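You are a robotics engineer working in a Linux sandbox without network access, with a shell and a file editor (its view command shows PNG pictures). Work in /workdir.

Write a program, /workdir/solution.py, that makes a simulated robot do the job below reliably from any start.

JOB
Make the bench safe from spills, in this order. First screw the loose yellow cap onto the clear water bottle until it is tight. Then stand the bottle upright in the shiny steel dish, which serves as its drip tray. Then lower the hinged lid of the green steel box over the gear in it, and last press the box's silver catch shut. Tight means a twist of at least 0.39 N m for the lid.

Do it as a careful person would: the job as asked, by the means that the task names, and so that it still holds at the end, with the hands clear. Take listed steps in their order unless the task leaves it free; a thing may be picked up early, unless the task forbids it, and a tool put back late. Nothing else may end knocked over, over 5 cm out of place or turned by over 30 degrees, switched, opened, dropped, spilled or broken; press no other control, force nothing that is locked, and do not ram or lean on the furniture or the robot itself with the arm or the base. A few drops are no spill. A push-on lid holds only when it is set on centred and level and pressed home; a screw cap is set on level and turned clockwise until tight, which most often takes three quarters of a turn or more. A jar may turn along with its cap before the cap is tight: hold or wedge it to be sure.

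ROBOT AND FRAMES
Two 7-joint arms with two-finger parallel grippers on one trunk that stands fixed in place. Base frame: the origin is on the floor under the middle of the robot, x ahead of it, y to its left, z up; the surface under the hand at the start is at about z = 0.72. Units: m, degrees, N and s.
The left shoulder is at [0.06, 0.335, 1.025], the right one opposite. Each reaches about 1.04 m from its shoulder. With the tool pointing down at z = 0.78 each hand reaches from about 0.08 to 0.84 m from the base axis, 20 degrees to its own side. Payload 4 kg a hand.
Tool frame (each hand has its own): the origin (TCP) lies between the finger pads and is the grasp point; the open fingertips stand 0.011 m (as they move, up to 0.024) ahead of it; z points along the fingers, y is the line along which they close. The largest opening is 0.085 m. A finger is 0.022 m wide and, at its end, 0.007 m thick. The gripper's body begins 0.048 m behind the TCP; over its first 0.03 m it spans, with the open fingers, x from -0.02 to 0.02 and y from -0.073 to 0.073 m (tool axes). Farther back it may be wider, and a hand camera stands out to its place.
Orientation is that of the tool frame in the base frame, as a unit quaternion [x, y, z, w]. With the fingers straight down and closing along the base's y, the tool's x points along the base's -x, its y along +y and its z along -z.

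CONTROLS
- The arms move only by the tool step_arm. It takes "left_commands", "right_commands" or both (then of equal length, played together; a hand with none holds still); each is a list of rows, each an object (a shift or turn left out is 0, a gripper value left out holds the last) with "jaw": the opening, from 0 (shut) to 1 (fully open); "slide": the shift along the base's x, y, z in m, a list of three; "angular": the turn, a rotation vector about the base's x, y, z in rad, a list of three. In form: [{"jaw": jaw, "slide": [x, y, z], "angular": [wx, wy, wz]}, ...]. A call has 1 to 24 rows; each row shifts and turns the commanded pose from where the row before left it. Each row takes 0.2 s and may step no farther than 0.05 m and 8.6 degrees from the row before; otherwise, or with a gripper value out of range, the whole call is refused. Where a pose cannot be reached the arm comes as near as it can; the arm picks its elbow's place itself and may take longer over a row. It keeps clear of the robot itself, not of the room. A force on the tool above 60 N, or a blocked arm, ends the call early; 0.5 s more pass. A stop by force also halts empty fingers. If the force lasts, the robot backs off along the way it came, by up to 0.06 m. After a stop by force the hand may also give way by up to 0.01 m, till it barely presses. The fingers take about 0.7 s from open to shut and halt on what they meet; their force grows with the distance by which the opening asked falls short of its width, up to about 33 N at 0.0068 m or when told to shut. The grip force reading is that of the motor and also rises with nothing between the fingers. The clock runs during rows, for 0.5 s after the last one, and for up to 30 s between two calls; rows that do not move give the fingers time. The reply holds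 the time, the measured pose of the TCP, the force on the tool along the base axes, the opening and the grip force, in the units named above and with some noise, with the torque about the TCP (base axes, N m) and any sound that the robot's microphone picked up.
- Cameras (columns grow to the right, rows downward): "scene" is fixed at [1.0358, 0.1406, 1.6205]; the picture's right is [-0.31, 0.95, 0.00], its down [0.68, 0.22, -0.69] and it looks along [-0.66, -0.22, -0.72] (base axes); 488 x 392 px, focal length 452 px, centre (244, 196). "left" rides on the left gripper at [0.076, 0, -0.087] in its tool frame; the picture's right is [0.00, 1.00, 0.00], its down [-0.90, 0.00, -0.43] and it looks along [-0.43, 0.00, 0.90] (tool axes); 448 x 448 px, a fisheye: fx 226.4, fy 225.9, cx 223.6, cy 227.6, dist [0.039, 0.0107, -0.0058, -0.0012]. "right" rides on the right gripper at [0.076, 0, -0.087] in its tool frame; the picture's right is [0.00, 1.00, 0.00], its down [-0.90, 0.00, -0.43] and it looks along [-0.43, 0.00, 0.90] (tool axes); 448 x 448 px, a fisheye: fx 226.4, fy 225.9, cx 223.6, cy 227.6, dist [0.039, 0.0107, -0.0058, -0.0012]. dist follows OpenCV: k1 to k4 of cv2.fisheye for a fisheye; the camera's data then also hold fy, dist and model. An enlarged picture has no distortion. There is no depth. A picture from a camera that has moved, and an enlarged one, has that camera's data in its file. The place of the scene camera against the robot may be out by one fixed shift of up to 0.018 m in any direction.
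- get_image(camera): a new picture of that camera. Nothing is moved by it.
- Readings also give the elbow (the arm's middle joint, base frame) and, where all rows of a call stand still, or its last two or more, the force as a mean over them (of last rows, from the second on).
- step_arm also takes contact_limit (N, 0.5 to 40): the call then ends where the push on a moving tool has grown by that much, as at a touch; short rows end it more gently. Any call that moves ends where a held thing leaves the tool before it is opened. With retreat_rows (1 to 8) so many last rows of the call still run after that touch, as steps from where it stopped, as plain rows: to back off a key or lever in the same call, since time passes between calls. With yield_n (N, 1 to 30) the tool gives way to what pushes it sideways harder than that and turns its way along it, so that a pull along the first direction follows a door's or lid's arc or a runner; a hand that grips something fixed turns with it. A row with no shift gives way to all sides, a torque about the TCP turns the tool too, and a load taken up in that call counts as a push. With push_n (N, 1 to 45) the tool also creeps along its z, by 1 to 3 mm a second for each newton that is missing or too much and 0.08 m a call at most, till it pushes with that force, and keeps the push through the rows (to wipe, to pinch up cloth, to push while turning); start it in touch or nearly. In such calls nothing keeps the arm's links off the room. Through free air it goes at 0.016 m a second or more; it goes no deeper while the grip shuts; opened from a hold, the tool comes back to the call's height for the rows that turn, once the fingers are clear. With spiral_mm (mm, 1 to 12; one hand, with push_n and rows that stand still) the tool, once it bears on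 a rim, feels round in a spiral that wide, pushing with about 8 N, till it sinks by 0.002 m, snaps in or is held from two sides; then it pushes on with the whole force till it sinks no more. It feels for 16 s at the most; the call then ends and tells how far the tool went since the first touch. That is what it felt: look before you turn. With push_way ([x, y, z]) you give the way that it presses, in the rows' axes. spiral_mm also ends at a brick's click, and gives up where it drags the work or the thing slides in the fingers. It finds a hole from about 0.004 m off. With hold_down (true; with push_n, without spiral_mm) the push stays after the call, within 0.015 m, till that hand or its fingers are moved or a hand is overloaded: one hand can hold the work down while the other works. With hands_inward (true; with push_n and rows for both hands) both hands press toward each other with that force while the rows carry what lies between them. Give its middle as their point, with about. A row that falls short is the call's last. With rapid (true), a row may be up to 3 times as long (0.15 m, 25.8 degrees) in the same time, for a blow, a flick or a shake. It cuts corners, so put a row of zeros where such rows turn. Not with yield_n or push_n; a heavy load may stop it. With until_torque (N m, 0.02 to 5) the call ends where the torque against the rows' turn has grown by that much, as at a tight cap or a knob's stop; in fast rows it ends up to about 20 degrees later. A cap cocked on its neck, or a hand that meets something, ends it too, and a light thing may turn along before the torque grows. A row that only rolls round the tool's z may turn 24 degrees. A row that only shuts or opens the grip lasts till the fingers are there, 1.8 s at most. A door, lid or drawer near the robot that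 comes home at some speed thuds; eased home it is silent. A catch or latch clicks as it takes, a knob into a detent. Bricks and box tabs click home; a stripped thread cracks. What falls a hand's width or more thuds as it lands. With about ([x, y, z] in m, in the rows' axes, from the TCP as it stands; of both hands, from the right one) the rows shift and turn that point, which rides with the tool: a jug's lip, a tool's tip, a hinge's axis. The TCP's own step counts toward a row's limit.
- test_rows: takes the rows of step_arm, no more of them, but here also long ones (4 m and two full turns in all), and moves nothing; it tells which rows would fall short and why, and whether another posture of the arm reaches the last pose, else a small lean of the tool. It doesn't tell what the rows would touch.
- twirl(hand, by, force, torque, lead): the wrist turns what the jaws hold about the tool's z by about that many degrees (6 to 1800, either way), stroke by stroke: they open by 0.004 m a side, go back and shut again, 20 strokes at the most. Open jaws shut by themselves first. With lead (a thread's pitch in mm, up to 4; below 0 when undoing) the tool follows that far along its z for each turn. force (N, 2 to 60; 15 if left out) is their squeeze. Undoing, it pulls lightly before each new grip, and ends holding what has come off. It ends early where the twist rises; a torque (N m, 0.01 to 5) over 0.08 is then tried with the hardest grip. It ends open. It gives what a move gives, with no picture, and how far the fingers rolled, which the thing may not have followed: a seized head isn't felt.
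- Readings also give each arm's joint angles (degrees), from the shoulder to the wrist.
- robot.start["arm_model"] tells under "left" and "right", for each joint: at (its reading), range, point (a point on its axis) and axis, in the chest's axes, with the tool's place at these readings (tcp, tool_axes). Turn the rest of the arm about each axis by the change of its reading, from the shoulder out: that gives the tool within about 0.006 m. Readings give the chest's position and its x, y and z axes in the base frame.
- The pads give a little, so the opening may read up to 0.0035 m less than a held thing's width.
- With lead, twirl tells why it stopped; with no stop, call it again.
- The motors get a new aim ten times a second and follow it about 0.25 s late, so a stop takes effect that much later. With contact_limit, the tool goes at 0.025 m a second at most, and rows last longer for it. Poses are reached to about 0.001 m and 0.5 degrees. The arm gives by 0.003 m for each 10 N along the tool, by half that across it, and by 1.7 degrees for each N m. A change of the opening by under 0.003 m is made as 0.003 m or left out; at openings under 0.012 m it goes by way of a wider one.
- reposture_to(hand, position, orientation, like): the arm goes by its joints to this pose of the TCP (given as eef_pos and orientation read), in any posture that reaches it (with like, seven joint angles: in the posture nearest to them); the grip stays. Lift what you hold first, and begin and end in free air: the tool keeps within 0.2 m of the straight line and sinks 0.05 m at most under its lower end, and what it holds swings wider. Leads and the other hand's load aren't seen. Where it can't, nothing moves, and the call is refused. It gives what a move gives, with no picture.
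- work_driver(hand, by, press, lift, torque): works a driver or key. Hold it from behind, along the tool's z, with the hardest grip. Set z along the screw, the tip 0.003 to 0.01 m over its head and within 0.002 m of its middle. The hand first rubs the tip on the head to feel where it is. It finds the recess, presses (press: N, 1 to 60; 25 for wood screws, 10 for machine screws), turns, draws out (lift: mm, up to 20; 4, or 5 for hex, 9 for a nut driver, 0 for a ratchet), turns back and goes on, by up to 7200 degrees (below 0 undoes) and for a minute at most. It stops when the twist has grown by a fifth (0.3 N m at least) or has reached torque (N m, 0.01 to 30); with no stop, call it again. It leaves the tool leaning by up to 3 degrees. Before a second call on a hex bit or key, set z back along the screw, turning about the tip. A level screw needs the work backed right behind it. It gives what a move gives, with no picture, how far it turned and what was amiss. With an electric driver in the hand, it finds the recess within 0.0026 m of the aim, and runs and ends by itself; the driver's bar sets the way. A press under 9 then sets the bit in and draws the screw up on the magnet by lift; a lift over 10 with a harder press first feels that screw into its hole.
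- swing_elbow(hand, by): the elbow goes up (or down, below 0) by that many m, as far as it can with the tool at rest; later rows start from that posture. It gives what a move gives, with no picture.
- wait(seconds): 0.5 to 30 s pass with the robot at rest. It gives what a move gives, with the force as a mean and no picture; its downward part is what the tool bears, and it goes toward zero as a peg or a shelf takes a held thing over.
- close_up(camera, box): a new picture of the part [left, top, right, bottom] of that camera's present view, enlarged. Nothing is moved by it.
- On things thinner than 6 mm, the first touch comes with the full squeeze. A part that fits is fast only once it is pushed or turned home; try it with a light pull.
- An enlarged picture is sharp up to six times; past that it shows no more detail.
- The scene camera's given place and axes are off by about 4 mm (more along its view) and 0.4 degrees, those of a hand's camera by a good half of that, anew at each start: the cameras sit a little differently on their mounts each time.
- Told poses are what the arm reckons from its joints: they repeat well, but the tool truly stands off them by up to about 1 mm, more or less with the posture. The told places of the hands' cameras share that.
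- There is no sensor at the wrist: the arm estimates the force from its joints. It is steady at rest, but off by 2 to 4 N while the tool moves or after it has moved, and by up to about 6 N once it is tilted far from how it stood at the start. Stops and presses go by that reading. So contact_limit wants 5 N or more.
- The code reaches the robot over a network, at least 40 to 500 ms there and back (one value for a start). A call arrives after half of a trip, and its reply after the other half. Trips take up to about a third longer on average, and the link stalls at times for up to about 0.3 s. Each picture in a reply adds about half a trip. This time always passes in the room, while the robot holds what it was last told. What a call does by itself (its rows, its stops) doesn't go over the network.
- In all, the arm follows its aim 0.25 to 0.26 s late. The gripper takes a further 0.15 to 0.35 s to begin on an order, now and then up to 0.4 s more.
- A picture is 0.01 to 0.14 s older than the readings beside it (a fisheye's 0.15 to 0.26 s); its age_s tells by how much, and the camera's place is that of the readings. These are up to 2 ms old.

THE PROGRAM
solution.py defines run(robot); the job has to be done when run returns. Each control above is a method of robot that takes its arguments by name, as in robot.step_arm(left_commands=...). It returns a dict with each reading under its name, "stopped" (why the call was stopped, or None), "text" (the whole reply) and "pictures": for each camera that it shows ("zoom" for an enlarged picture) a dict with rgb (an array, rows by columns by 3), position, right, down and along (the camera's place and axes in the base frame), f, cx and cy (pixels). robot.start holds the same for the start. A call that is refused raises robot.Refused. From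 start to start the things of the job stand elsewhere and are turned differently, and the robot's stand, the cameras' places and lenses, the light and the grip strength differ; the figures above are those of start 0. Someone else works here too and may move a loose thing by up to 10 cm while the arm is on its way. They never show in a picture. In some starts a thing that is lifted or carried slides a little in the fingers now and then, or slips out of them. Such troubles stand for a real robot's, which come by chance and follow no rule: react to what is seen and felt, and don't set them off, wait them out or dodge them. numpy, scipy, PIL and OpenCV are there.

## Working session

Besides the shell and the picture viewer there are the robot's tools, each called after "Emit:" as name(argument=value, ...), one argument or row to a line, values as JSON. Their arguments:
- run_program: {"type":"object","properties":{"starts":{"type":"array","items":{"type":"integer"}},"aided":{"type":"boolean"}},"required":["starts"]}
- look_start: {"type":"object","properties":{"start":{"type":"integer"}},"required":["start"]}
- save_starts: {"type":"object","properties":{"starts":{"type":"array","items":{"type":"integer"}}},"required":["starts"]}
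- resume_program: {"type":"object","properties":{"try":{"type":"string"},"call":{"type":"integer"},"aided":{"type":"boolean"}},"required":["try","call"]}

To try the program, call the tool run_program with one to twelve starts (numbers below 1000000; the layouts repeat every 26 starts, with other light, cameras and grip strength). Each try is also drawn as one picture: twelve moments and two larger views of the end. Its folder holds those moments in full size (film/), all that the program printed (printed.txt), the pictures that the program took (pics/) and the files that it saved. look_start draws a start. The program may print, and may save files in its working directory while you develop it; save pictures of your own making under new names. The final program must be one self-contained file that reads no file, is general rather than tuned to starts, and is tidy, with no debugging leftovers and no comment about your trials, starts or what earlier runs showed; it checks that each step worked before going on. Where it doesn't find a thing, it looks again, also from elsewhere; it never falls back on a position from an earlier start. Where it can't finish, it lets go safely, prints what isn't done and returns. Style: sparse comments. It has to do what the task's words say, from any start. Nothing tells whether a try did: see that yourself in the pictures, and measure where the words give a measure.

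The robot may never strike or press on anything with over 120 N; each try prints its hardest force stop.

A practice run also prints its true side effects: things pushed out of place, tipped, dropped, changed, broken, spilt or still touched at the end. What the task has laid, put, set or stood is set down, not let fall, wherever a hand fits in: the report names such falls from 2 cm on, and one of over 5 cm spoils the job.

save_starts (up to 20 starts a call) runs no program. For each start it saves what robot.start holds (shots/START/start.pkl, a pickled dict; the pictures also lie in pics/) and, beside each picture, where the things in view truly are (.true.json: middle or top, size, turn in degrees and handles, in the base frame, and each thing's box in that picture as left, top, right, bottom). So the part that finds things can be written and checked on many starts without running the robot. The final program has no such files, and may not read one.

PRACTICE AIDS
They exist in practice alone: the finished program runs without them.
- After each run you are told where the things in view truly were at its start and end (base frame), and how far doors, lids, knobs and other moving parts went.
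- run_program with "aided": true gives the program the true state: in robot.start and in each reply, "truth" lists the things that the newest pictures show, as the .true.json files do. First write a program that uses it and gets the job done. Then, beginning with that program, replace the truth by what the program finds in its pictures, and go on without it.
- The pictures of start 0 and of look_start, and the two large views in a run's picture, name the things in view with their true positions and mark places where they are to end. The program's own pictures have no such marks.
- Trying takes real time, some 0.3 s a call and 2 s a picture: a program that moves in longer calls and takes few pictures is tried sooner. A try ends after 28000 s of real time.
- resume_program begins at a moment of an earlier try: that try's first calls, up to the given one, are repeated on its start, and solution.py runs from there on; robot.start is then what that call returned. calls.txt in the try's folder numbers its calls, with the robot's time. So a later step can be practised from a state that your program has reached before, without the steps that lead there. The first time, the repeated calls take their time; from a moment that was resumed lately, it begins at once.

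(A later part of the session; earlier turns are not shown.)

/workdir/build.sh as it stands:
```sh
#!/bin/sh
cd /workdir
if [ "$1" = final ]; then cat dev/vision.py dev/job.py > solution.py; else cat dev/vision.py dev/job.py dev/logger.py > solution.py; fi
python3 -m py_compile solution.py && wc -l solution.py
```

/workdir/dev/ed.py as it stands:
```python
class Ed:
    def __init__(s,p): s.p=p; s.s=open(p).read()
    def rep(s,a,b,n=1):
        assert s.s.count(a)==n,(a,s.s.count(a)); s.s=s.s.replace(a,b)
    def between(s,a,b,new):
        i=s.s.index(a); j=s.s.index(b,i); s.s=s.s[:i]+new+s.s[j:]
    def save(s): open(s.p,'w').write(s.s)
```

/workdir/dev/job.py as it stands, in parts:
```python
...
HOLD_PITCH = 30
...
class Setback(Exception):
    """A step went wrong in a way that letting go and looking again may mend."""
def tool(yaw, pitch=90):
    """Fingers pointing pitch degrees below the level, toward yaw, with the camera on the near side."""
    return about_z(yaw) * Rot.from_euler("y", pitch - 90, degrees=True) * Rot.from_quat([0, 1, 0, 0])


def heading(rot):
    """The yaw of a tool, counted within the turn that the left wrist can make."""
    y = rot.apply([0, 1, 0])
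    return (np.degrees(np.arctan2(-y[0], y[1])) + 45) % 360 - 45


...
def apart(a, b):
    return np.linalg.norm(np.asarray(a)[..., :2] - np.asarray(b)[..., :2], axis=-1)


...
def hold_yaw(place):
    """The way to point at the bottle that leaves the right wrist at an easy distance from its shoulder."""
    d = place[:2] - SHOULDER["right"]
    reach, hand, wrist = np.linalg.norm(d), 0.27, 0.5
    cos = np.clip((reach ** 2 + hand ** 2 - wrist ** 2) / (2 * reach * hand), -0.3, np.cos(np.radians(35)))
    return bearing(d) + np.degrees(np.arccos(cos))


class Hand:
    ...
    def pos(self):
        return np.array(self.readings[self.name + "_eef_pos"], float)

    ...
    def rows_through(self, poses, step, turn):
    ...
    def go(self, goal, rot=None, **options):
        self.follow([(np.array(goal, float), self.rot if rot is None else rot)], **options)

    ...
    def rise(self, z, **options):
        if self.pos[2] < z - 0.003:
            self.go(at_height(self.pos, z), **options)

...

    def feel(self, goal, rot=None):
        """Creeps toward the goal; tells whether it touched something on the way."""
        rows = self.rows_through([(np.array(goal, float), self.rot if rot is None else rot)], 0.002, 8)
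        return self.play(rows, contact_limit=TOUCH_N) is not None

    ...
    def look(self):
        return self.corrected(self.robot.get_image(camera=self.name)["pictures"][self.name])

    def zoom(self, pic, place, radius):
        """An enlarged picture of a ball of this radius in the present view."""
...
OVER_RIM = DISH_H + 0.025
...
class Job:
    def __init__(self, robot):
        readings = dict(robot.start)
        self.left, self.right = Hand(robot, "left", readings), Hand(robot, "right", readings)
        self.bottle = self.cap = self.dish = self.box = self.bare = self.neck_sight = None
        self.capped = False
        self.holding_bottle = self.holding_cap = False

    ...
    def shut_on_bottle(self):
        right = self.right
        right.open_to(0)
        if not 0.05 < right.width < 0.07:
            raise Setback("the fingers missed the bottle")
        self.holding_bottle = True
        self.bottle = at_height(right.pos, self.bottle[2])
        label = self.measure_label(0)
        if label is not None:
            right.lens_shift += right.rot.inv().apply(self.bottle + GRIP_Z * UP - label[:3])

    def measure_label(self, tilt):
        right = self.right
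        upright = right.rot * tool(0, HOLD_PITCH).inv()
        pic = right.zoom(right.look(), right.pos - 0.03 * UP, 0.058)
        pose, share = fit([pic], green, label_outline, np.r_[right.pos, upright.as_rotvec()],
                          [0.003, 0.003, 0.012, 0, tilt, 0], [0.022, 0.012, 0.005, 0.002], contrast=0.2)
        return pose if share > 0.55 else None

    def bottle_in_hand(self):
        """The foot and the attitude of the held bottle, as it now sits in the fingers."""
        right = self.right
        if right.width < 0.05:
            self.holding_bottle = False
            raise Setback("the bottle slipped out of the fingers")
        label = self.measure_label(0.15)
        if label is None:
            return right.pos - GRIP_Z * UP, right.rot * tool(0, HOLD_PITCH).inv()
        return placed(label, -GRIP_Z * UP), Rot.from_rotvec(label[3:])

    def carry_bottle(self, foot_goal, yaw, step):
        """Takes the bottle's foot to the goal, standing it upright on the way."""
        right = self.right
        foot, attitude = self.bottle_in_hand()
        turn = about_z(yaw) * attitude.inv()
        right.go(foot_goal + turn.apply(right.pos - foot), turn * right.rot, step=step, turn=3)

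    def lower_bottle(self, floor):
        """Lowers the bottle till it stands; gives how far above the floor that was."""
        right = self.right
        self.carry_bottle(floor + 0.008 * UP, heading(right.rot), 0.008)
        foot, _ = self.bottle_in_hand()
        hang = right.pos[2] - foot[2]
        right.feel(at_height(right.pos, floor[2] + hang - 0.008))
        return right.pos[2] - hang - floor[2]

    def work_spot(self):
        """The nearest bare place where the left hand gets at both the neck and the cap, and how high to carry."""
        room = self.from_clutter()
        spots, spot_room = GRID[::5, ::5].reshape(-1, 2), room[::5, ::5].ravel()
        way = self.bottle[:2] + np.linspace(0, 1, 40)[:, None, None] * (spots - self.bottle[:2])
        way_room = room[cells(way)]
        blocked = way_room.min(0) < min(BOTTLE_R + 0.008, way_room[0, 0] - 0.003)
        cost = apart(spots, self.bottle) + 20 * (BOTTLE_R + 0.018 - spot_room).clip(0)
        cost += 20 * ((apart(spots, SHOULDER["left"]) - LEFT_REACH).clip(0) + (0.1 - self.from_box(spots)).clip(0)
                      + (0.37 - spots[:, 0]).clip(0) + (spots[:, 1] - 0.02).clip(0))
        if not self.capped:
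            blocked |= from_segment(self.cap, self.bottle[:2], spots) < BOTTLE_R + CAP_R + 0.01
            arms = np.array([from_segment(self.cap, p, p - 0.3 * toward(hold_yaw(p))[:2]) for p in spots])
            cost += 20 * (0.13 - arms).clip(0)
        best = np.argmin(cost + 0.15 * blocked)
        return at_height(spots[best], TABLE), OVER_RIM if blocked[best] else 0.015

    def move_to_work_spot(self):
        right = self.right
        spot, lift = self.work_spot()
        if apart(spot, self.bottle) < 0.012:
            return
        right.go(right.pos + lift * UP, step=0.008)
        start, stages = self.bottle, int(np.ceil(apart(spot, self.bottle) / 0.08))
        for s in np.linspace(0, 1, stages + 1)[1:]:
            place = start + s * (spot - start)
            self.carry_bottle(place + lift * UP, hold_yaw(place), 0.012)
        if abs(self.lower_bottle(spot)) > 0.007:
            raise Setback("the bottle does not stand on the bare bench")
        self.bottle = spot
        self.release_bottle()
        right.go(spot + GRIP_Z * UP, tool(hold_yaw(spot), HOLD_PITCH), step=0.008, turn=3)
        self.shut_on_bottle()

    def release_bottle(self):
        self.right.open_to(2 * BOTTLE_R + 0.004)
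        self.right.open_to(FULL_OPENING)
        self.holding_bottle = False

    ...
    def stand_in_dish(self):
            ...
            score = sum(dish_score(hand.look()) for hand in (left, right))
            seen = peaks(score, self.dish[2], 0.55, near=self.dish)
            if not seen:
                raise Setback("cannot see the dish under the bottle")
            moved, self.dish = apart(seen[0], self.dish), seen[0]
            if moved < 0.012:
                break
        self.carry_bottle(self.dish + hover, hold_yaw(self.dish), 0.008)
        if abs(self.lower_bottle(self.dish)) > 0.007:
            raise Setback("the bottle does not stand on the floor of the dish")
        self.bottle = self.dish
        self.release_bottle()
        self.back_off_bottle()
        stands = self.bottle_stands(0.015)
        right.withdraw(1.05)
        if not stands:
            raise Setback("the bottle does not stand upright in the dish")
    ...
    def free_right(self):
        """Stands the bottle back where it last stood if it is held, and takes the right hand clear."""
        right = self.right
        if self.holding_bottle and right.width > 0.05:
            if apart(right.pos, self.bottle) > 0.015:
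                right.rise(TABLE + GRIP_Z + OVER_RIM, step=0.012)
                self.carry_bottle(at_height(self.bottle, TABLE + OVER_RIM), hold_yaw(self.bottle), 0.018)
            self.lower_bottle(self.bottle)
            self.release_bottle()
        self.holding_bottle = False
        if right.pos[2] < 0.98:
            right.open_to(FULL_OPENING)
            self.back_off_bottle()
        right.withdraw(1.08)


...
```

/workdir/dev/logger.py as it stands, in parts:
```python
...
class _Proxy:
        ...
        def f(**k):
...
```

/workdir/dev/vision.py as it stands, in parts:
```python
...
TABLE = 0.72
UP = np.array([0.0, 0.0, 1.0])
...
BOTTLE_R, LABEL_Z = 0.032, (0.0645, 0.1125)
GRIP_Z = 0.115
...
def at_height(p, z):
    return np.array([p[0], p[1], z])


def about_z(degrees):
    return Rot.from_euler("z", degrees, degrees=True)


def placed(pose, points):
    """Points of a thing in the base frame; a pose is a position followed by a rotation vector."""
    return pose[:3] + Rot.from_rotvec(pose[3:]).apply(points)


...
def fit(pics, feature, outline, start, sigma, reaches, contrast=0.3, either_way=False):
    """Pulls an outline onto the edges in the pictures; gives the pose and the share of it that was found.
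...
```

View /tmp/a.png

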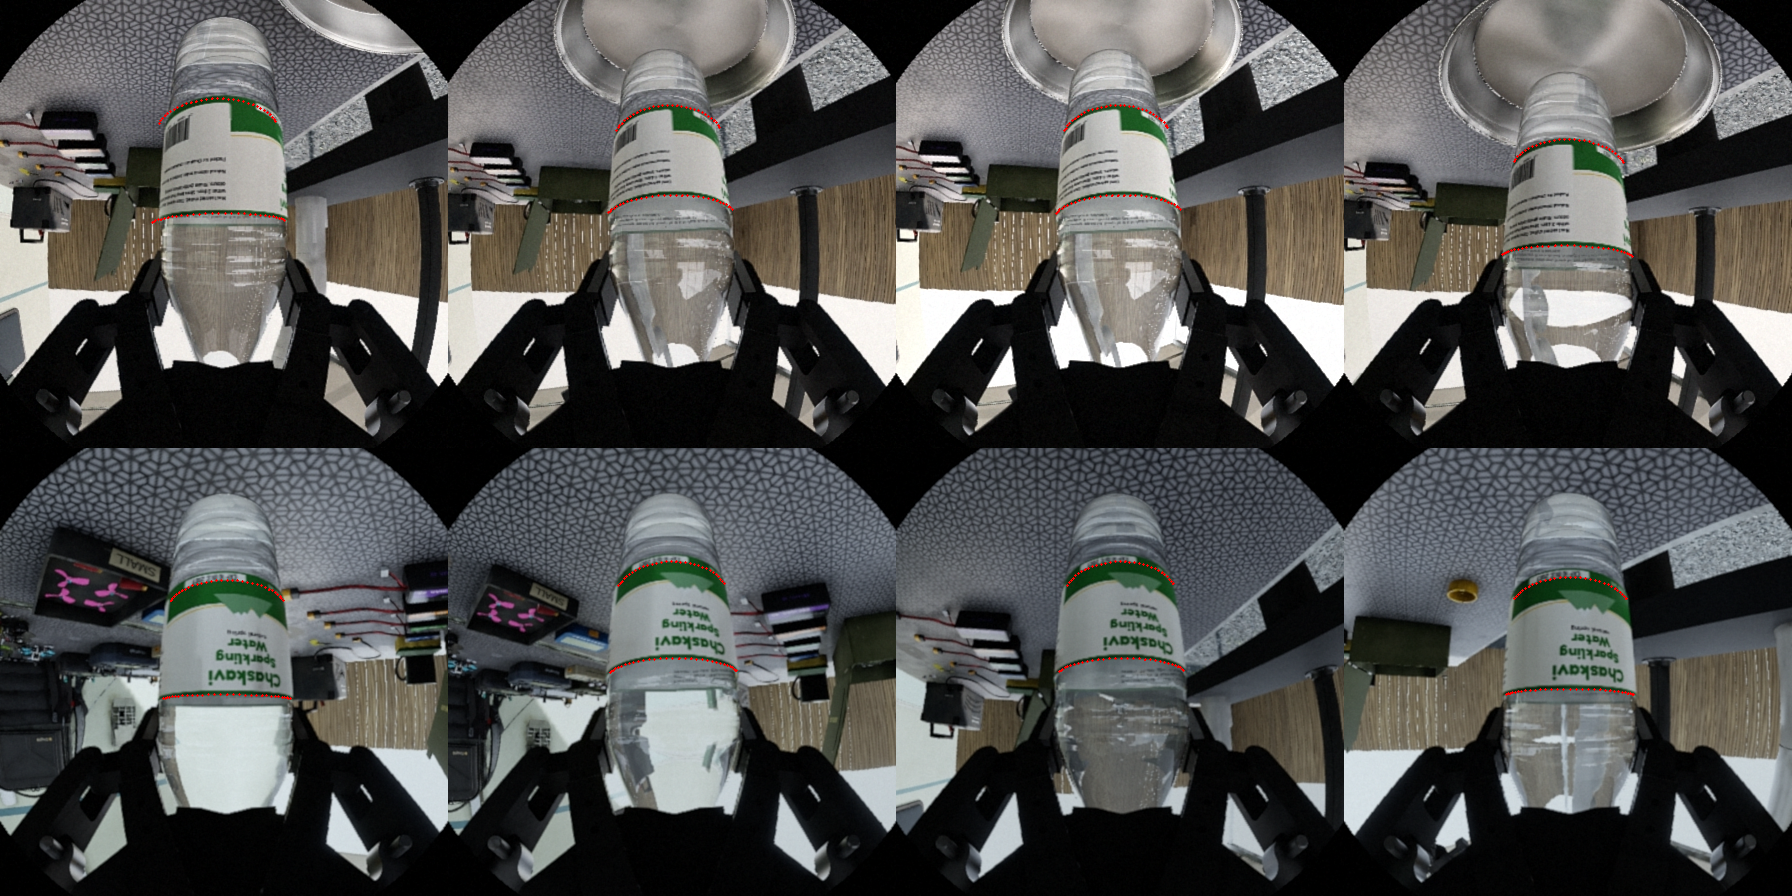

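```bash
cd /workdir/dev && cp job.py job_v26.py && cat > /tmp/e.py <<'EOF'
from ed import Ed
e=Ed('job.py')
e.rep('''    def feel(self, goal, rot=None):
        """Creeps toward the goal; tells whether it touched something on the way."""
        rows = self.rows_through([(np.array(goal, float), self.rot if rot is None else rot)], 0.002, 8)
''','''    def feel(self, goal, rot=None, step=0.002):
        """Creeps toward the goal; tells whether it touched something on the way."""
        rows = self.rows_through([(np.array(goal, float), self.rot if rot is None else rot)], step, 2)
''')
e.rep('''        self.bottle = self.cap = self.dish = self.box = self.bare = self.neck_sight = None
''','''        self.bottle = self.cap = self.dish = self.box = self.bare = self.neck_sight = self.bottle_seat = None
''')
e.between('''        self.holding_bottle = True
''','''    def work_spot(self):''','''        self.holding_bottle = True
        self.bottle = at_height(right.pos, self.bottle[2])
        self.bottle_seat = right.rot.inv().apply(self.bottle - right.pos), tool(0, HOLD_PITCH).inv()
        label = self.measure_label([0], [0], 0)
        if label is not None:
            right.lens_shift += right.rot.inv().apply(self.bottle + GRIP_Z * UP - label[:3])

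    def measure_label(self, slides, leans, swing):
        """The pose of the held bottle's label, sought from these slides in the fingers and leans about them."""
        right, pic = self.right, self.right.look()
        attitudes = [right.rot * tool(0, HOLD_PITCH + lean).inv() for lean in leans]
        guesses = [np.r_[right.pos - a.apply(slide * UP), a.as_rotvec()] for a in attitudes for slide in slides]
        rough, _ = max((fit([pic], green, label_outline, guess, [0.003, 0.002, 0.012, 0, swing, 0],
                            [0.014, 0.008, 0.004, 0.002], contrast=0.2) for guess in guesses), key=lambda f: f[1])
        pic = right.zoom(pic, placed(rough, (np.mean(LABEL_Z) - GRIP_Z) * UP), 0.05)
        pose, share = fit([pic], green, label_outline, rough, [0.002, 0.002, 0.004, 0, swing / 3, 0],
                          [0.006, 0.003, 0.002], contrast=0.2)
        return pose if share > 0.6 else None

    def bottle_in_hand(self):
        """The foot and the attitude of the held bottle, as it now sits in the fingers."""
        right = self.right
        if right.width < 0.05:
            raise Setback("the bottle slipped out of the fingers")
        label = self.measure_label([0, 0.015, 0.03, 0.045], [0, -12, 12], 0.15)
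        if label is not None:
            self.bottle_seat = (right.rot.inv().apply(placed(label, -GRIP_Z * UP) - right.pos),
                                right.rot.inv() * Rot.from_rotvec(label[3:]))
        foot, attitude = self.bottle_seat
        return right.pos + right.rot.apply(foot), right.rot * attitude

    def upright_at(self, foot_goal, yaw):
        """The pose of the right hand that has the bottle upright with its foot at the goal."""
        foot, attitude = self.bottle_in_hand()
        turn = about_z(yaw) * attitude.inv()
        return foot_goal + turn.apply(self.right.pos - foot), turn * self.right.rot

    def carry_bottle(self, foot_goal, yaw, step):
        right = self.right
        goal, rot = self.upright_at(foot_goal, yaw)
        right.rise(goal[2], step=0.008)
        right.go(goal, rot, step=step, turn=3)

    def lower_bottle(self, floor):
        """Lowers the bottle till it bears on something; tells whether it then stands upright on this floor."""
        right, yaw = self.right, heading(self.right.rot)
        for _ in range(3):
            if not right.feel(*self.upright_at(floor + 0.008 * UP, yaw), step=0.005):
                right.feel(*self.upright_at(floor - 0.008 * UP, yaw))
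            foot, attitude = self.bottle_in_hand()
            if attitude.apply(UP)[2] > np.cos(np.radians(4)) and abs(foot[2] - floor[2]) < 0.007:
                return True
            right.go(right.pos + 0.012 * UP, step=0.006)
        return False

''')
e.rep('''        if abs(self.lower_bottle(spot)) > 0.007:''','''        if not self.lower_bottle(spot):''')
e.rep('''        if abs(self.lower_bottle(self.dish)) > 0.007:''','''        if not self.lower_bottle(self.dish):''')
e.between('''        if self.holding_bottle and right.width > 0.05:
            if apart''','''        if right.pos[2] < 0.98:''','''        if self.holding_bottle and right.width > 0.05:
            if apart(right.pos, self.bottle) > 0.015:
                self.carry_bottle(at_height(self.bottle, TABLE + OVER_RIM), hold_yaw(self.bottle), 0.018)
            stands = self.lower_bottle(self.bottle)
        else:
            stands = False
        if self.holding_bottle and right.width > 0.015:
            if not stands:
                right.feel(at_height(right.pos, TABLE + GRIP_Z - 0.01))
            self.release_bottle()
        self.holding_bottle = False
''')
e.save()
EOF
cp /tmp/e.py e9.py && python3 e9.py && grep -n "feel(" job.py; grep -n REFUSED ../runs/026_start108/dev.txt; grep -B6 -A3 REFUSED ../runs/026_start108/dev.txt | cut -c1-330; grep -n -B3 -A12 "left the tool" ../runs/026_start105/dev.txt | cut -c1-420
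```

```text
137:    def feel(self, goal, rot=None, step=0.002):
411:            if not right.feel(*self.upright_at(floor + 0.008 * UP, yaw), step=0.005):
412:                right.feel(*self.upright_at(floor - 0.008 * UP, yaw))
531:        left.feel(grip, first)
539:        left.feel(rest - 0.008 * UP, second)
560:        if not left.feel(at_height(self.cap, TABLE + 0.012), rot) or left.pos[2] > TABLE + 0.026:
595:            if not left.feel(at_height(left.pos, neck[2] + hang + CAP_SEATED - 0.007)):
719:        if left.feel(around_tab, rot):
747:        if not left.feel(on_lid - 0.012 * UP) or abs(left.pos[2] - on_lid[2]) > 0.005:
754:            if left.feel(tcp, rot):
774:            left.feel(at_height(left.pos, TABLE + 0.005))
793:                right.feel(at_height(right.pos, TABLE + GRIP_Z - 0.01))
17:REFUSED 21 reposture_to it found no way there; nothing moved
CALL 13 survey step_arm left t 28.4 [0.4794, 0.25, 1.1206] w 0.0853 F [-0.3, -0.3, 1.1] j [10, 8, -4, 84, 4, 78, 156] 
CALL 14 survey step_arm right t 31.1 [0.5997, -0.1604, 1.1203] w 0.0853 F [-0.3, 1.0, 0.4] j [15, 28, -10, 58, 11, 84, 151] 
CALL 16 locate_bottle step_arm left t 32.5 [0.48, 0.2499, 1.1195] w 0.0853 F [1.1, -2.1, 1.6] j [10, 9, -4, 84, 5, 78, 155] 
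CALL 17 locate_bottle step_arm right t 35.3 [0.3763, -0.0753, 1.013] w 0.0853 F [0.6, 0.4, -0.7] j [22, 4, -23, 113, 13, 45, 150] 
FIT locate_bottle/measure_bottle/measure_top 8 yellow [ 0.4094 -0.0613  0.9178] d [ 2.5  0.9 -1.7] rot [0. 0. 0.] q 1.00
CALL 20 locate_bottle step_arm right t 37.0 [0.3764, -0.0747, 1.1007] w 0.0853 F [-0.5, 1.6, 0.5] j [21, 0, -23, 100, 8, 61, 156] 
REFUSED 21 reposture_to it found no way there; nothing moved
PRINT Trying to screw the cap on: it found no way there; nothing moved
CALL 22 free_left step_arm left t 38.0 [0.4801, 0.2498, 1.1196] w 0.0853 F [-0.5, 0.0, 2.3] j [10, 9, -4, 84, 5, 78, 155] 
CALL 23 survey/to_lookout reposture_to left t 38.8 [0.4801, 0.2498, 1.1196] w 0.0853 F [-0.5, 0.1, 2.3] j [10, 9, -4, 84, 5, 78, 155] 
78-CALL 105 tighten step_arm left t 159.4 [0.4202, -0.1713, 0.9525] w 0.0851 F [-1.6, -0.9, 0.5] j [48, 48, -16, 52, 12, 81, 74] 
79-CALL 106 tighten step_arm left t 160.9 [0.419, -0.1713, 1.0796] w 0.0851 F [-0.4, -0.4, 0.2] j [51, 49, -16, 26, 12, 105, 77] 
80-CALL 107 stand_in_dish step_arm left t 163.8 [0.501, -0.0001, 1.16] w 0.0851 F [-0.9, -0.4, -0.3] j [24, 26, -29, 57, 18, 87, 154] 
81:CALL 108 stand_in_dish step_arm right t 165.9 [0.4202, -0.1709, 0.9001] w 0.0414 F [1.0, 1.3, -0.7] j [-17, 49, -13, 95, -36, 80, -34] EXTRA ['stopped in row 6 (right hand): the held thing left the tool; the commanded pose is now the measured one']
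82:PRINT Trying to stand the bottle in the dish: the right hand was stopped in row 6 (right hand): the held thing left the tool; the commanded pose is now the measured one
83-CALL 109 free_left step_arm left t 166.8 [0.5013, -0.0001, 1.1599] w 0.0851 F [-1.3, -0.4, 1.1] j [24, 26, -28, 57, 18, 87, 154] 
84-CALL 110 free_right step_arm right t 168.3 [0.4202, -0.171, 0.9001] w 0.0851 F [1.2, 1.4, -0.8] j [-17, 49, -13, 95, -36, 80, -34] 
85-CALL 111 back_off_bottle step_arm right t 170.3 [0.4714, -0.2575, 0.9402] w 0.0851 F [0.2, -0.6, 1.9] j [-22, 51, -11, 78, -32, 97, -38] 
86-CALL 112 free_right step_arm right t 171.8 [0.4705, -0.2571, 1.0807] w 0.0851 F [-0.5, 0.7, -1.0] j [-22, 41, -12, 69, -36, 111, -50] 
87-CALL 113 survey/to_lookout reposture_to right t 183.1 [0.5197, -0.3798, 1.1197] w 0.0851 F [-0.5, 0.7, -1.8] j [-7, 13, -4, 78, 4, 79, 158] 
88-CALL 114 survey/to_lookout reposture_to left t 185.2 [0.4801, 0.2511, 1.1208] w 0.0851 F [-0.5, -0.4, 1.6] j [12, 9, -2, 84, 4, 78, 156] 
89-CALL 115 survey step_arm left t 186.1 [0.4799, 0.2496, 1.1195] w 0.0851 F [-0.8, -0.4, 0.7] j [12, 9, -2, 84, 4, 78, 156] 
90-FIT survey/search_cap/measure_cap 55 yellow [0.6297 0.0198 0.7308] d [ -0.3 -10.2   4.3] rot [0. 0. 0.] q 0.14
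91-FIT survey/search_cap/measure_cap 55 yellow [0.6284 0.0337 0.7367] d [ 3.3 -0.5  0.7] rot [-14.1   0.    0. ] q 0.21
92-FIT survey/search_cap/measure_cap 55 yellow [0.6284 0.0335 0.7366] d [ 3.3 -0.6  0.6] rot [14.1  0.   0. ] q 0.18
93-FIT survey/search_cap/measure_cap 55 yellow [0.6275 0.0285 0.737 ] d [ 2.3 -5.6  1. ] rot [19.9  0.   0. ] q 0.22
94-FIT survey/search_cap/measure_cap 55 yellow [0.6221 0.0239 0.7368] d [ -3.1 -10.2   0.8] rot [5. 0. 0.] q 0.15
```

```bash
cd /workdir/dev && cat > e10.py <<'EOF'
from ed import Ed
e=Ed('job.py')
e.between('''        if self.holding_bottle and right.width > 0.05:
            if apart''','''        if right.pos[2] < 0.98:''','''        if self.holding_bottle and right.width > 0.05 and apart(right.pos, self.bottle) > 0.015:
            self.carry_bottle(at_height(self.bottle, TABLE + OVER_RIM), hold_yaw(self.bottle), 0.018)
        if self.holding_bottle and right.width > 0.015:
            if right.width < 0.05 or not self.lower_bottle(self.bottle):
                right.feel(at_height(right.pos, TABLE + GRIP_Z - 0.01))
            self.release_bottle()
        self.holding_bottle = False
''')
e.save()
EOF
python3 e10.py && cd .. && ./build.sh
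```

```text
1220 solution.py
```

Emit:
run_program(
  starts=[111,103,105,104],
  aided=true,
)

```text
start 111: the program ran to its end; ended at 390 s after 267 calls; force stops 0; side effects: none; picture: runs/027_start111/film.png
truly, at the start (base frame, m): water bottle middle [0.557, -0.086, 0.826], turned -86.0 degrees; steel parts dish middle [0.429, -0.244, 0.741], turned -42.0 degrees; battery box lid middle [0.596, 0.251, 0.87], turned to 105.0 degrees (shut 0.0, open 105.0); battery box catch middle [0.403, 0.246, 0.799], turned to 90.0 degrees (shut 0.0, open 90.0); green steel battery box middle [0.484, 0.25, 0.757], turned -90.0 degrees; black dual charger middle [0.488, 0.3, 0.739], turned -90.0 degrees; lid middle [0.47, 0.0, 0.726], turned -90.0 degrees; power bank middle [0.492, 0.19, 0.731], turned -90.0 degrees
truly, at the end (base frame, m): water bottle middle [0.43, -0.24, 0.84], turned -63.0 degrees; steel parts dish middle [0.429, -0.244, 0.741], turned -42.0 degrees; battery box lid middle [0.488, 0.252, 0.792], turned to -0.0 degrees (shut 0.0, open 105.0); battery box catch middle [0.407, 0.251, 0.799], turned to -0.0 degrees (shut 0.0, open 90.0); lid middle [0.43, -0.24, 0.944], turned 31.0 degrees; green steel battery box middle [0.484, 0.251, 0.757], turned -90.0 degrees; blue flight battery middle [0.651, 0.228, 0.733], turned 3.0 degrees; sponge middle [0.635, 0.35, 0.736]; green flight battery middle [0.651, 0.162, 0.733], turned -2.0 degrees; hex key middle [0.65, -0.48, 0.722], turned 0.0 degrees; mug middle [0.635, 0.46, 0.767], turned 30.0 degrees; orange flight battery middle [0.651, 0.098, 0.733], turned 1.0 degrees
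truly, parts that move: battery box lid turns from 0 (shut) to 105 (open) degrees: 105 at the start, -0 to 105 on the way, -0 at the end; battery box catch turns from 0 (shut) to 90 (open) degrees: 90 at the start, -0 to 90 on the way, -0 at the end; dual charger current roller turns from 0 (shut) to 360 (open) degrees: -0 at the start, -0 to -0 on the way, -0 at the end; dual charger start key slides from 0 (shut) to 2 (open) mm: -0 at the start, -0 to -0 on the way, -0 at the end; dual charger store key slides from 0 (shut) to 2 (open) mm: -0 at the start, -0 to -0 on the way, -0 at the end; dual charger right socket slides from 0 (shut) to 0 (open) mm: -0 at the start, -0 to -0 on the way, -0 at the end; kitchen scale tare button slides from 0 (shut) to 2 (open) mm: -0 at the start, -0 to -0 on the way, -0 at the end; power station switch turns from -18 (shut) to 18 (open) degrees: -18 at the start, -18 to -18 on the way, -18 at the end
Trying to screw the cap on: the left hand was stopped in row 13 (left hand): the held thing left the tool; the commanded pose is now the measured one
Done: the bottle is capped and in its dish, the box is shut and latched.

start 103: the program ran to its end; ended at 660 s after 400 calls; force stops 0; side effects: none; picture: runs/027_start103/film.png
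truly, at the start (base frame, m): water bottle middle [0.778, -0.158, 0.826], turned -57.0 degrees; steel parts dish middle [0.488, -0.434, 0.741], turned -156.0 degrees; battery box lid middle [0.595, 0.201, 0.87], turned to 105.0 degrees (shut 0.0, open 105.0); battery box catch middle [0.403, 0.196, 0.799], turned to 90.0 degrees (shut 0.0, open 90.0); lid middle [0.47, -0.05, 0.726], turned -90.0 degrees; green steel battery box middle [0.484, 0.2, 0.757], turned -90.0 degrees; black dual charger middle [0.488, 0.25, 0.739], turned -90.0 degrees; power bank middle [0.492, 0.14, 0.731], turned -90.0 degrees
truly, at the end (base frame, m): water bottle middle [0.487, -0.437, 0.84], turned -32.0 degrees; steel parts dish middle [0.488, -0.434, 0.741], turned -156.0 degrees; battery box lid middle [0.488, 0.201, 0.792], turned to -0.0 degrees (shut 0.0, open 105.0); battery box catch middle [0.407, 0.2, 0.799], turned to -0.0 degrees (shut 0.0, open 90.0); lid middle [0.487, -0.437, 0.944], turned -102.0 degrees; green steel battery box middle [0.484, 0.2, 0.757], turned -90.0 degrees; kitchen scale middle [0.43, -0.65, 0.729], turned -90.0 degrees; hex key middle [0.65, -0.53, 0.722], turned 0.0 degrees; blue flight battery middle [0.651, 0.179, 0.733], turned 3.0 degrees; sponge middle [0.635, 0.3, 0.736]; green flight battery middle [0.651, 0.113, 0.733], turned -2.0 degrees; cross screwdriver middle [0.705, -0.63, 0.735], turned -92.0 degrees; mug middle [0.635, 0.41, 0.767], turned 30.0 degrees; orange flight battery middle [0.651, 0.048, 0.733], turned 1.0 degrees; nut driver middle [0.75, -0.635, 0.735], turned -87.0 degrees
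truly, parts that move: battery box lid turns from 0 (shut) to 105 (open) degrees: 105 at the start, -0 to 105 on the way, -0 at the end; battery box catch turns from 0 (shut) to 90 (open) degrees: 90 at the start, -0 to 90 on the way, -0 at the end; dual charger current roller turns from 0 (shut) to 360 (open) degrees: -0 at the start, -0 to -0 on the way, -0 at the end; dual charger start key slides from 0 (shut) to 2 (open) mm: -0 at the start, -0 to -0 on the way, -0 at the end; dual charger store key slides from 0 (shut) to 2 (open) mm: -0 at the start, -0 to -0 on the way, -0 at the end; battery checker socket slides from 0 (shut) to 0 (open) mm: -0 at the start, -0 to -0 on the way, -0 at the end; dual charger right socket slides from 0 (shut) to 0 (open) mm: -0 at the start, -0 to -0 on the way, -0 at the end; dual charger left socket slides from 0 (shut) to 0 (open) mm: -0 at the start, -0 to -0 on the way, -0 at the end
Trying to screw the cap on: the bottle does not stand on the bare bench
Trying to screw the cap on: the left hand was stopped in row 6 (left hand): the held thing left the tool; the commanded pose is now the measured one
Done: the bottle is capped and in its dish, the box is shut and latched.

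start 105: the program ran to its end; ended at 275 s after 171 calls; force stops 0; side effects: none; picture: runs/027_start105/film.png
truly, at the start (base frame, m): water bottle middle [0.669, -0.168, 0.826], turned 180.0 degrees; steel parts dish middle [0.59, -0.397, 0.741], turned 8.0 degrees; battery box lid middle [0.596, 0.201, 0.87], turned to 105.0 degrees (shut 0.0, open 105.0); battery box catch middle [0.403, 0.196, 0.799], turned to 90.0 degrees (shut 0.0, open 90.0); kitchen scale tare button middle [0.344, -0.705, 0.739], slid to -0.0 (shut 0.0, open 0.002)
truly, at the end (base frame, m): water bottle middle [0.591, -0.394, 0.84], turned 167.0 degrees; steel parts dish middle [0.59, -0.397, 0.741], turned 8.0 degrees; battery box lid middle [0.489, 0.202, 0.792], turned to -0.0 degrees (shut 0.0, open 105.0); battery box catch middle [0.407, 0.201, 0.799], turned to -0.0 degrees (shut 0.0, open 90.0); lid middle [0.591, -0.394, 0.944], turned -31.0 degrees; green steel battery box middle [0.484, 0.201, 0.757], turned -90.0 degrees; hex key middle [0.65, -0.53, 0.722], turned 0.0 degrees; kitchen scale middle [0.43, -0.65, 0.729], turned -90.0 degrees; cross screwdriver middle [0.705, -0.63, 0.735], turned -92.0 degrees; blue flight battery middle [0.651, 0.178, 0.733], turned 3.0 degrees; sponge middle [0.635, 0.3, 0.736]; green flight battery middle [0.651, 0.112, 0.733], turned -2.0 degrees; nut driver middle [0.75, -0.635, 0.735], turned -87.0 degrees; grey wash bowl middle [0.813, -0.435, 0.747], turned -90.0 degrees; mug middle [0.635, 0.41, 0.767], turned 30.0 degrees; orange flight battery middle [0.651, 0.048, 0.733], turned 1.0 degrees
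truly, parts that move: battery box lid turns from 0 (shut) to 105 (open) degrees: 105 at the start, -0 to 105 on the way, -0 at the end; battery box catch turns from 0 (shut) to 90 (open) degrees: 90 at the start, -0 to 90 on the way, -0 at the end; kitchen scale tare button slides from 0 (shut) to 2 (open) mm: -0 at the start, -0 to -0 on the way, -0 at the end; dual charger current roller turns from 0 (shut) to 360 (open) degrees: -0 at the start, -0 to -0 on the way, -0 at the end; dual charger start key slides from 0 (shut) to 2 (open) mm: -0 at the start, -0 to -0 on the way, -0 at the end; dual charger store key slides from 0 (shut) to 2 (open) mm: -0 at the start, -0 to -0 on the way, -0 at the end; dual charger power inlet slides from 0 (shut) to 0 (open) mm: -0 at the start, -0 to -0 on the way, -0 at the end; battery checker socket slides from 0 (shut) to 0 (open) mm: -0 at the start, -0 to -0 on the way, -0 at the end
Done: the bottle is capped and in its dish, the box is shut and latched.

start 104: the program ran to its end; ended at 259 s after 172 calls; force stops 0; side effects: none; picture: runs/027_start104/film.png
truly, at the start (base frame, m): water bottle middle [0.72, -0.247, 0.826], turned 32.0 degrees; steel parts dish middle [0.468, -0.406, 0.741], turned -169.0 degrees; battery box lid middle [0.596, 0.201, 0.87], turned to 105.0 degrees (shut 0.0, open 105.0); battery box catch middle [0.403, 0.196, 0.799], turned to 90.0 degrees (shut 0.0, open 90.0); green steel battery box middle [0.484, 0.2, 0.757], turned -90.0 degrees; black dual charger middle [0.488, 0.25, 0.739], turned -90.0 degrees; power bank middle [0.492, 0.14, 0.731], turned -90.0 degrees; blue flight battery middle [0.651, 0.178, 0.733], turned 3.0 degrees; green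 flight battery middle [0.651, 0.112, 0.733], turned -2.0 degrees; lid middle [0.47, -0.05, 0.726], turned -90.0 degrees; sponge middle [0.635, 0.3, 0.736]; orange flight battery middle [0.651, 0.048, 0.733], turned 1.0 degrees
truly, at the end (base frame, m): water bottle middle [0.47, -0.404, 0.84], turned 66.0 degrees; steel parts dish middle [0.468, -0.406, 0.741], turned -169.0 degrees; battery box lid middle [0.488, 0.201, 0.792], turned to -0.0 degrees (shut 0.0, open 105.0); battery box catch middle [0.407, 0.2, 0.799], turned to -0.0 degrees (shut 0.0, open 90.0); lid middle [0.47, -0.404, 0.944], turned -7.0 degrees; green steel battery box middle [0.484, 0.2, 0.757], turned -90.0 degrees; kitchen scale middle [0.43, -0.65, 0.729], turned -90.0 degrees; kitchen scale tare button middle [0.344, -0.705, 0.739], slid to -0.0 (shut 0.0, open 0.002); hex key middle [0.65, -0.53, 0.722], turned 0.0 degrees; blue flight battery middle [0.651, 0.178, 0.733], turned 3.0 degrees; sponge middle [0.635, 0.3, 0.736]; green flight battery middle [0.651, 0.112, 0.733], turned -2.0 degrees; mug middle [0.635, 0.41, 0.767], turned 30.0 degrees; cross screwdriver middle [0.705, -0.63, 0.735], turned -92.0 degrees; orange flight battery middle [0.651, 0.048, 0.733], turned 1.0 degrees
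truly, parts that move: battery box lid turns from 0 (shut) to 105 (open) degrees: 105 at the start, -0 to 105 on the way, -0 at the end; battery box catch turns from 0 (shut) to 90 (open) degrees: 90 at the start, -0 to 90 on the way, -0 at the end; dual charger current roller turns from 0 (shut) to 360 (open) degrees: -0 at the start, -0 to -0 on the way, -0 at the end; dual charger start key slides from 0 (shut) to 2 (open) mm: -0 at the start, -0 to -0 on the way, -0 at the end; dual charger store key slides from 0 (shut) to 2 (open) mm: -0 at the start, -0 to -0 on the way, -0 at the end; dual charger right socket slides from 0 (shut) to 0 (open) mm: -0 at the start, -0 to -0 on the way, -0 at the end; kitchen scale tare button slides from 0 (shut) to 2 (open) mm: -0 at the start, -0 to -0 on the way, -0 at the end; power station switch turns from -18 (shut) to 18 (open) degrees: -18 at the start, -18 to -18 on the way, -18 at the end
Done: the bottle is capped and in its dish, the box is shut and latched.
```

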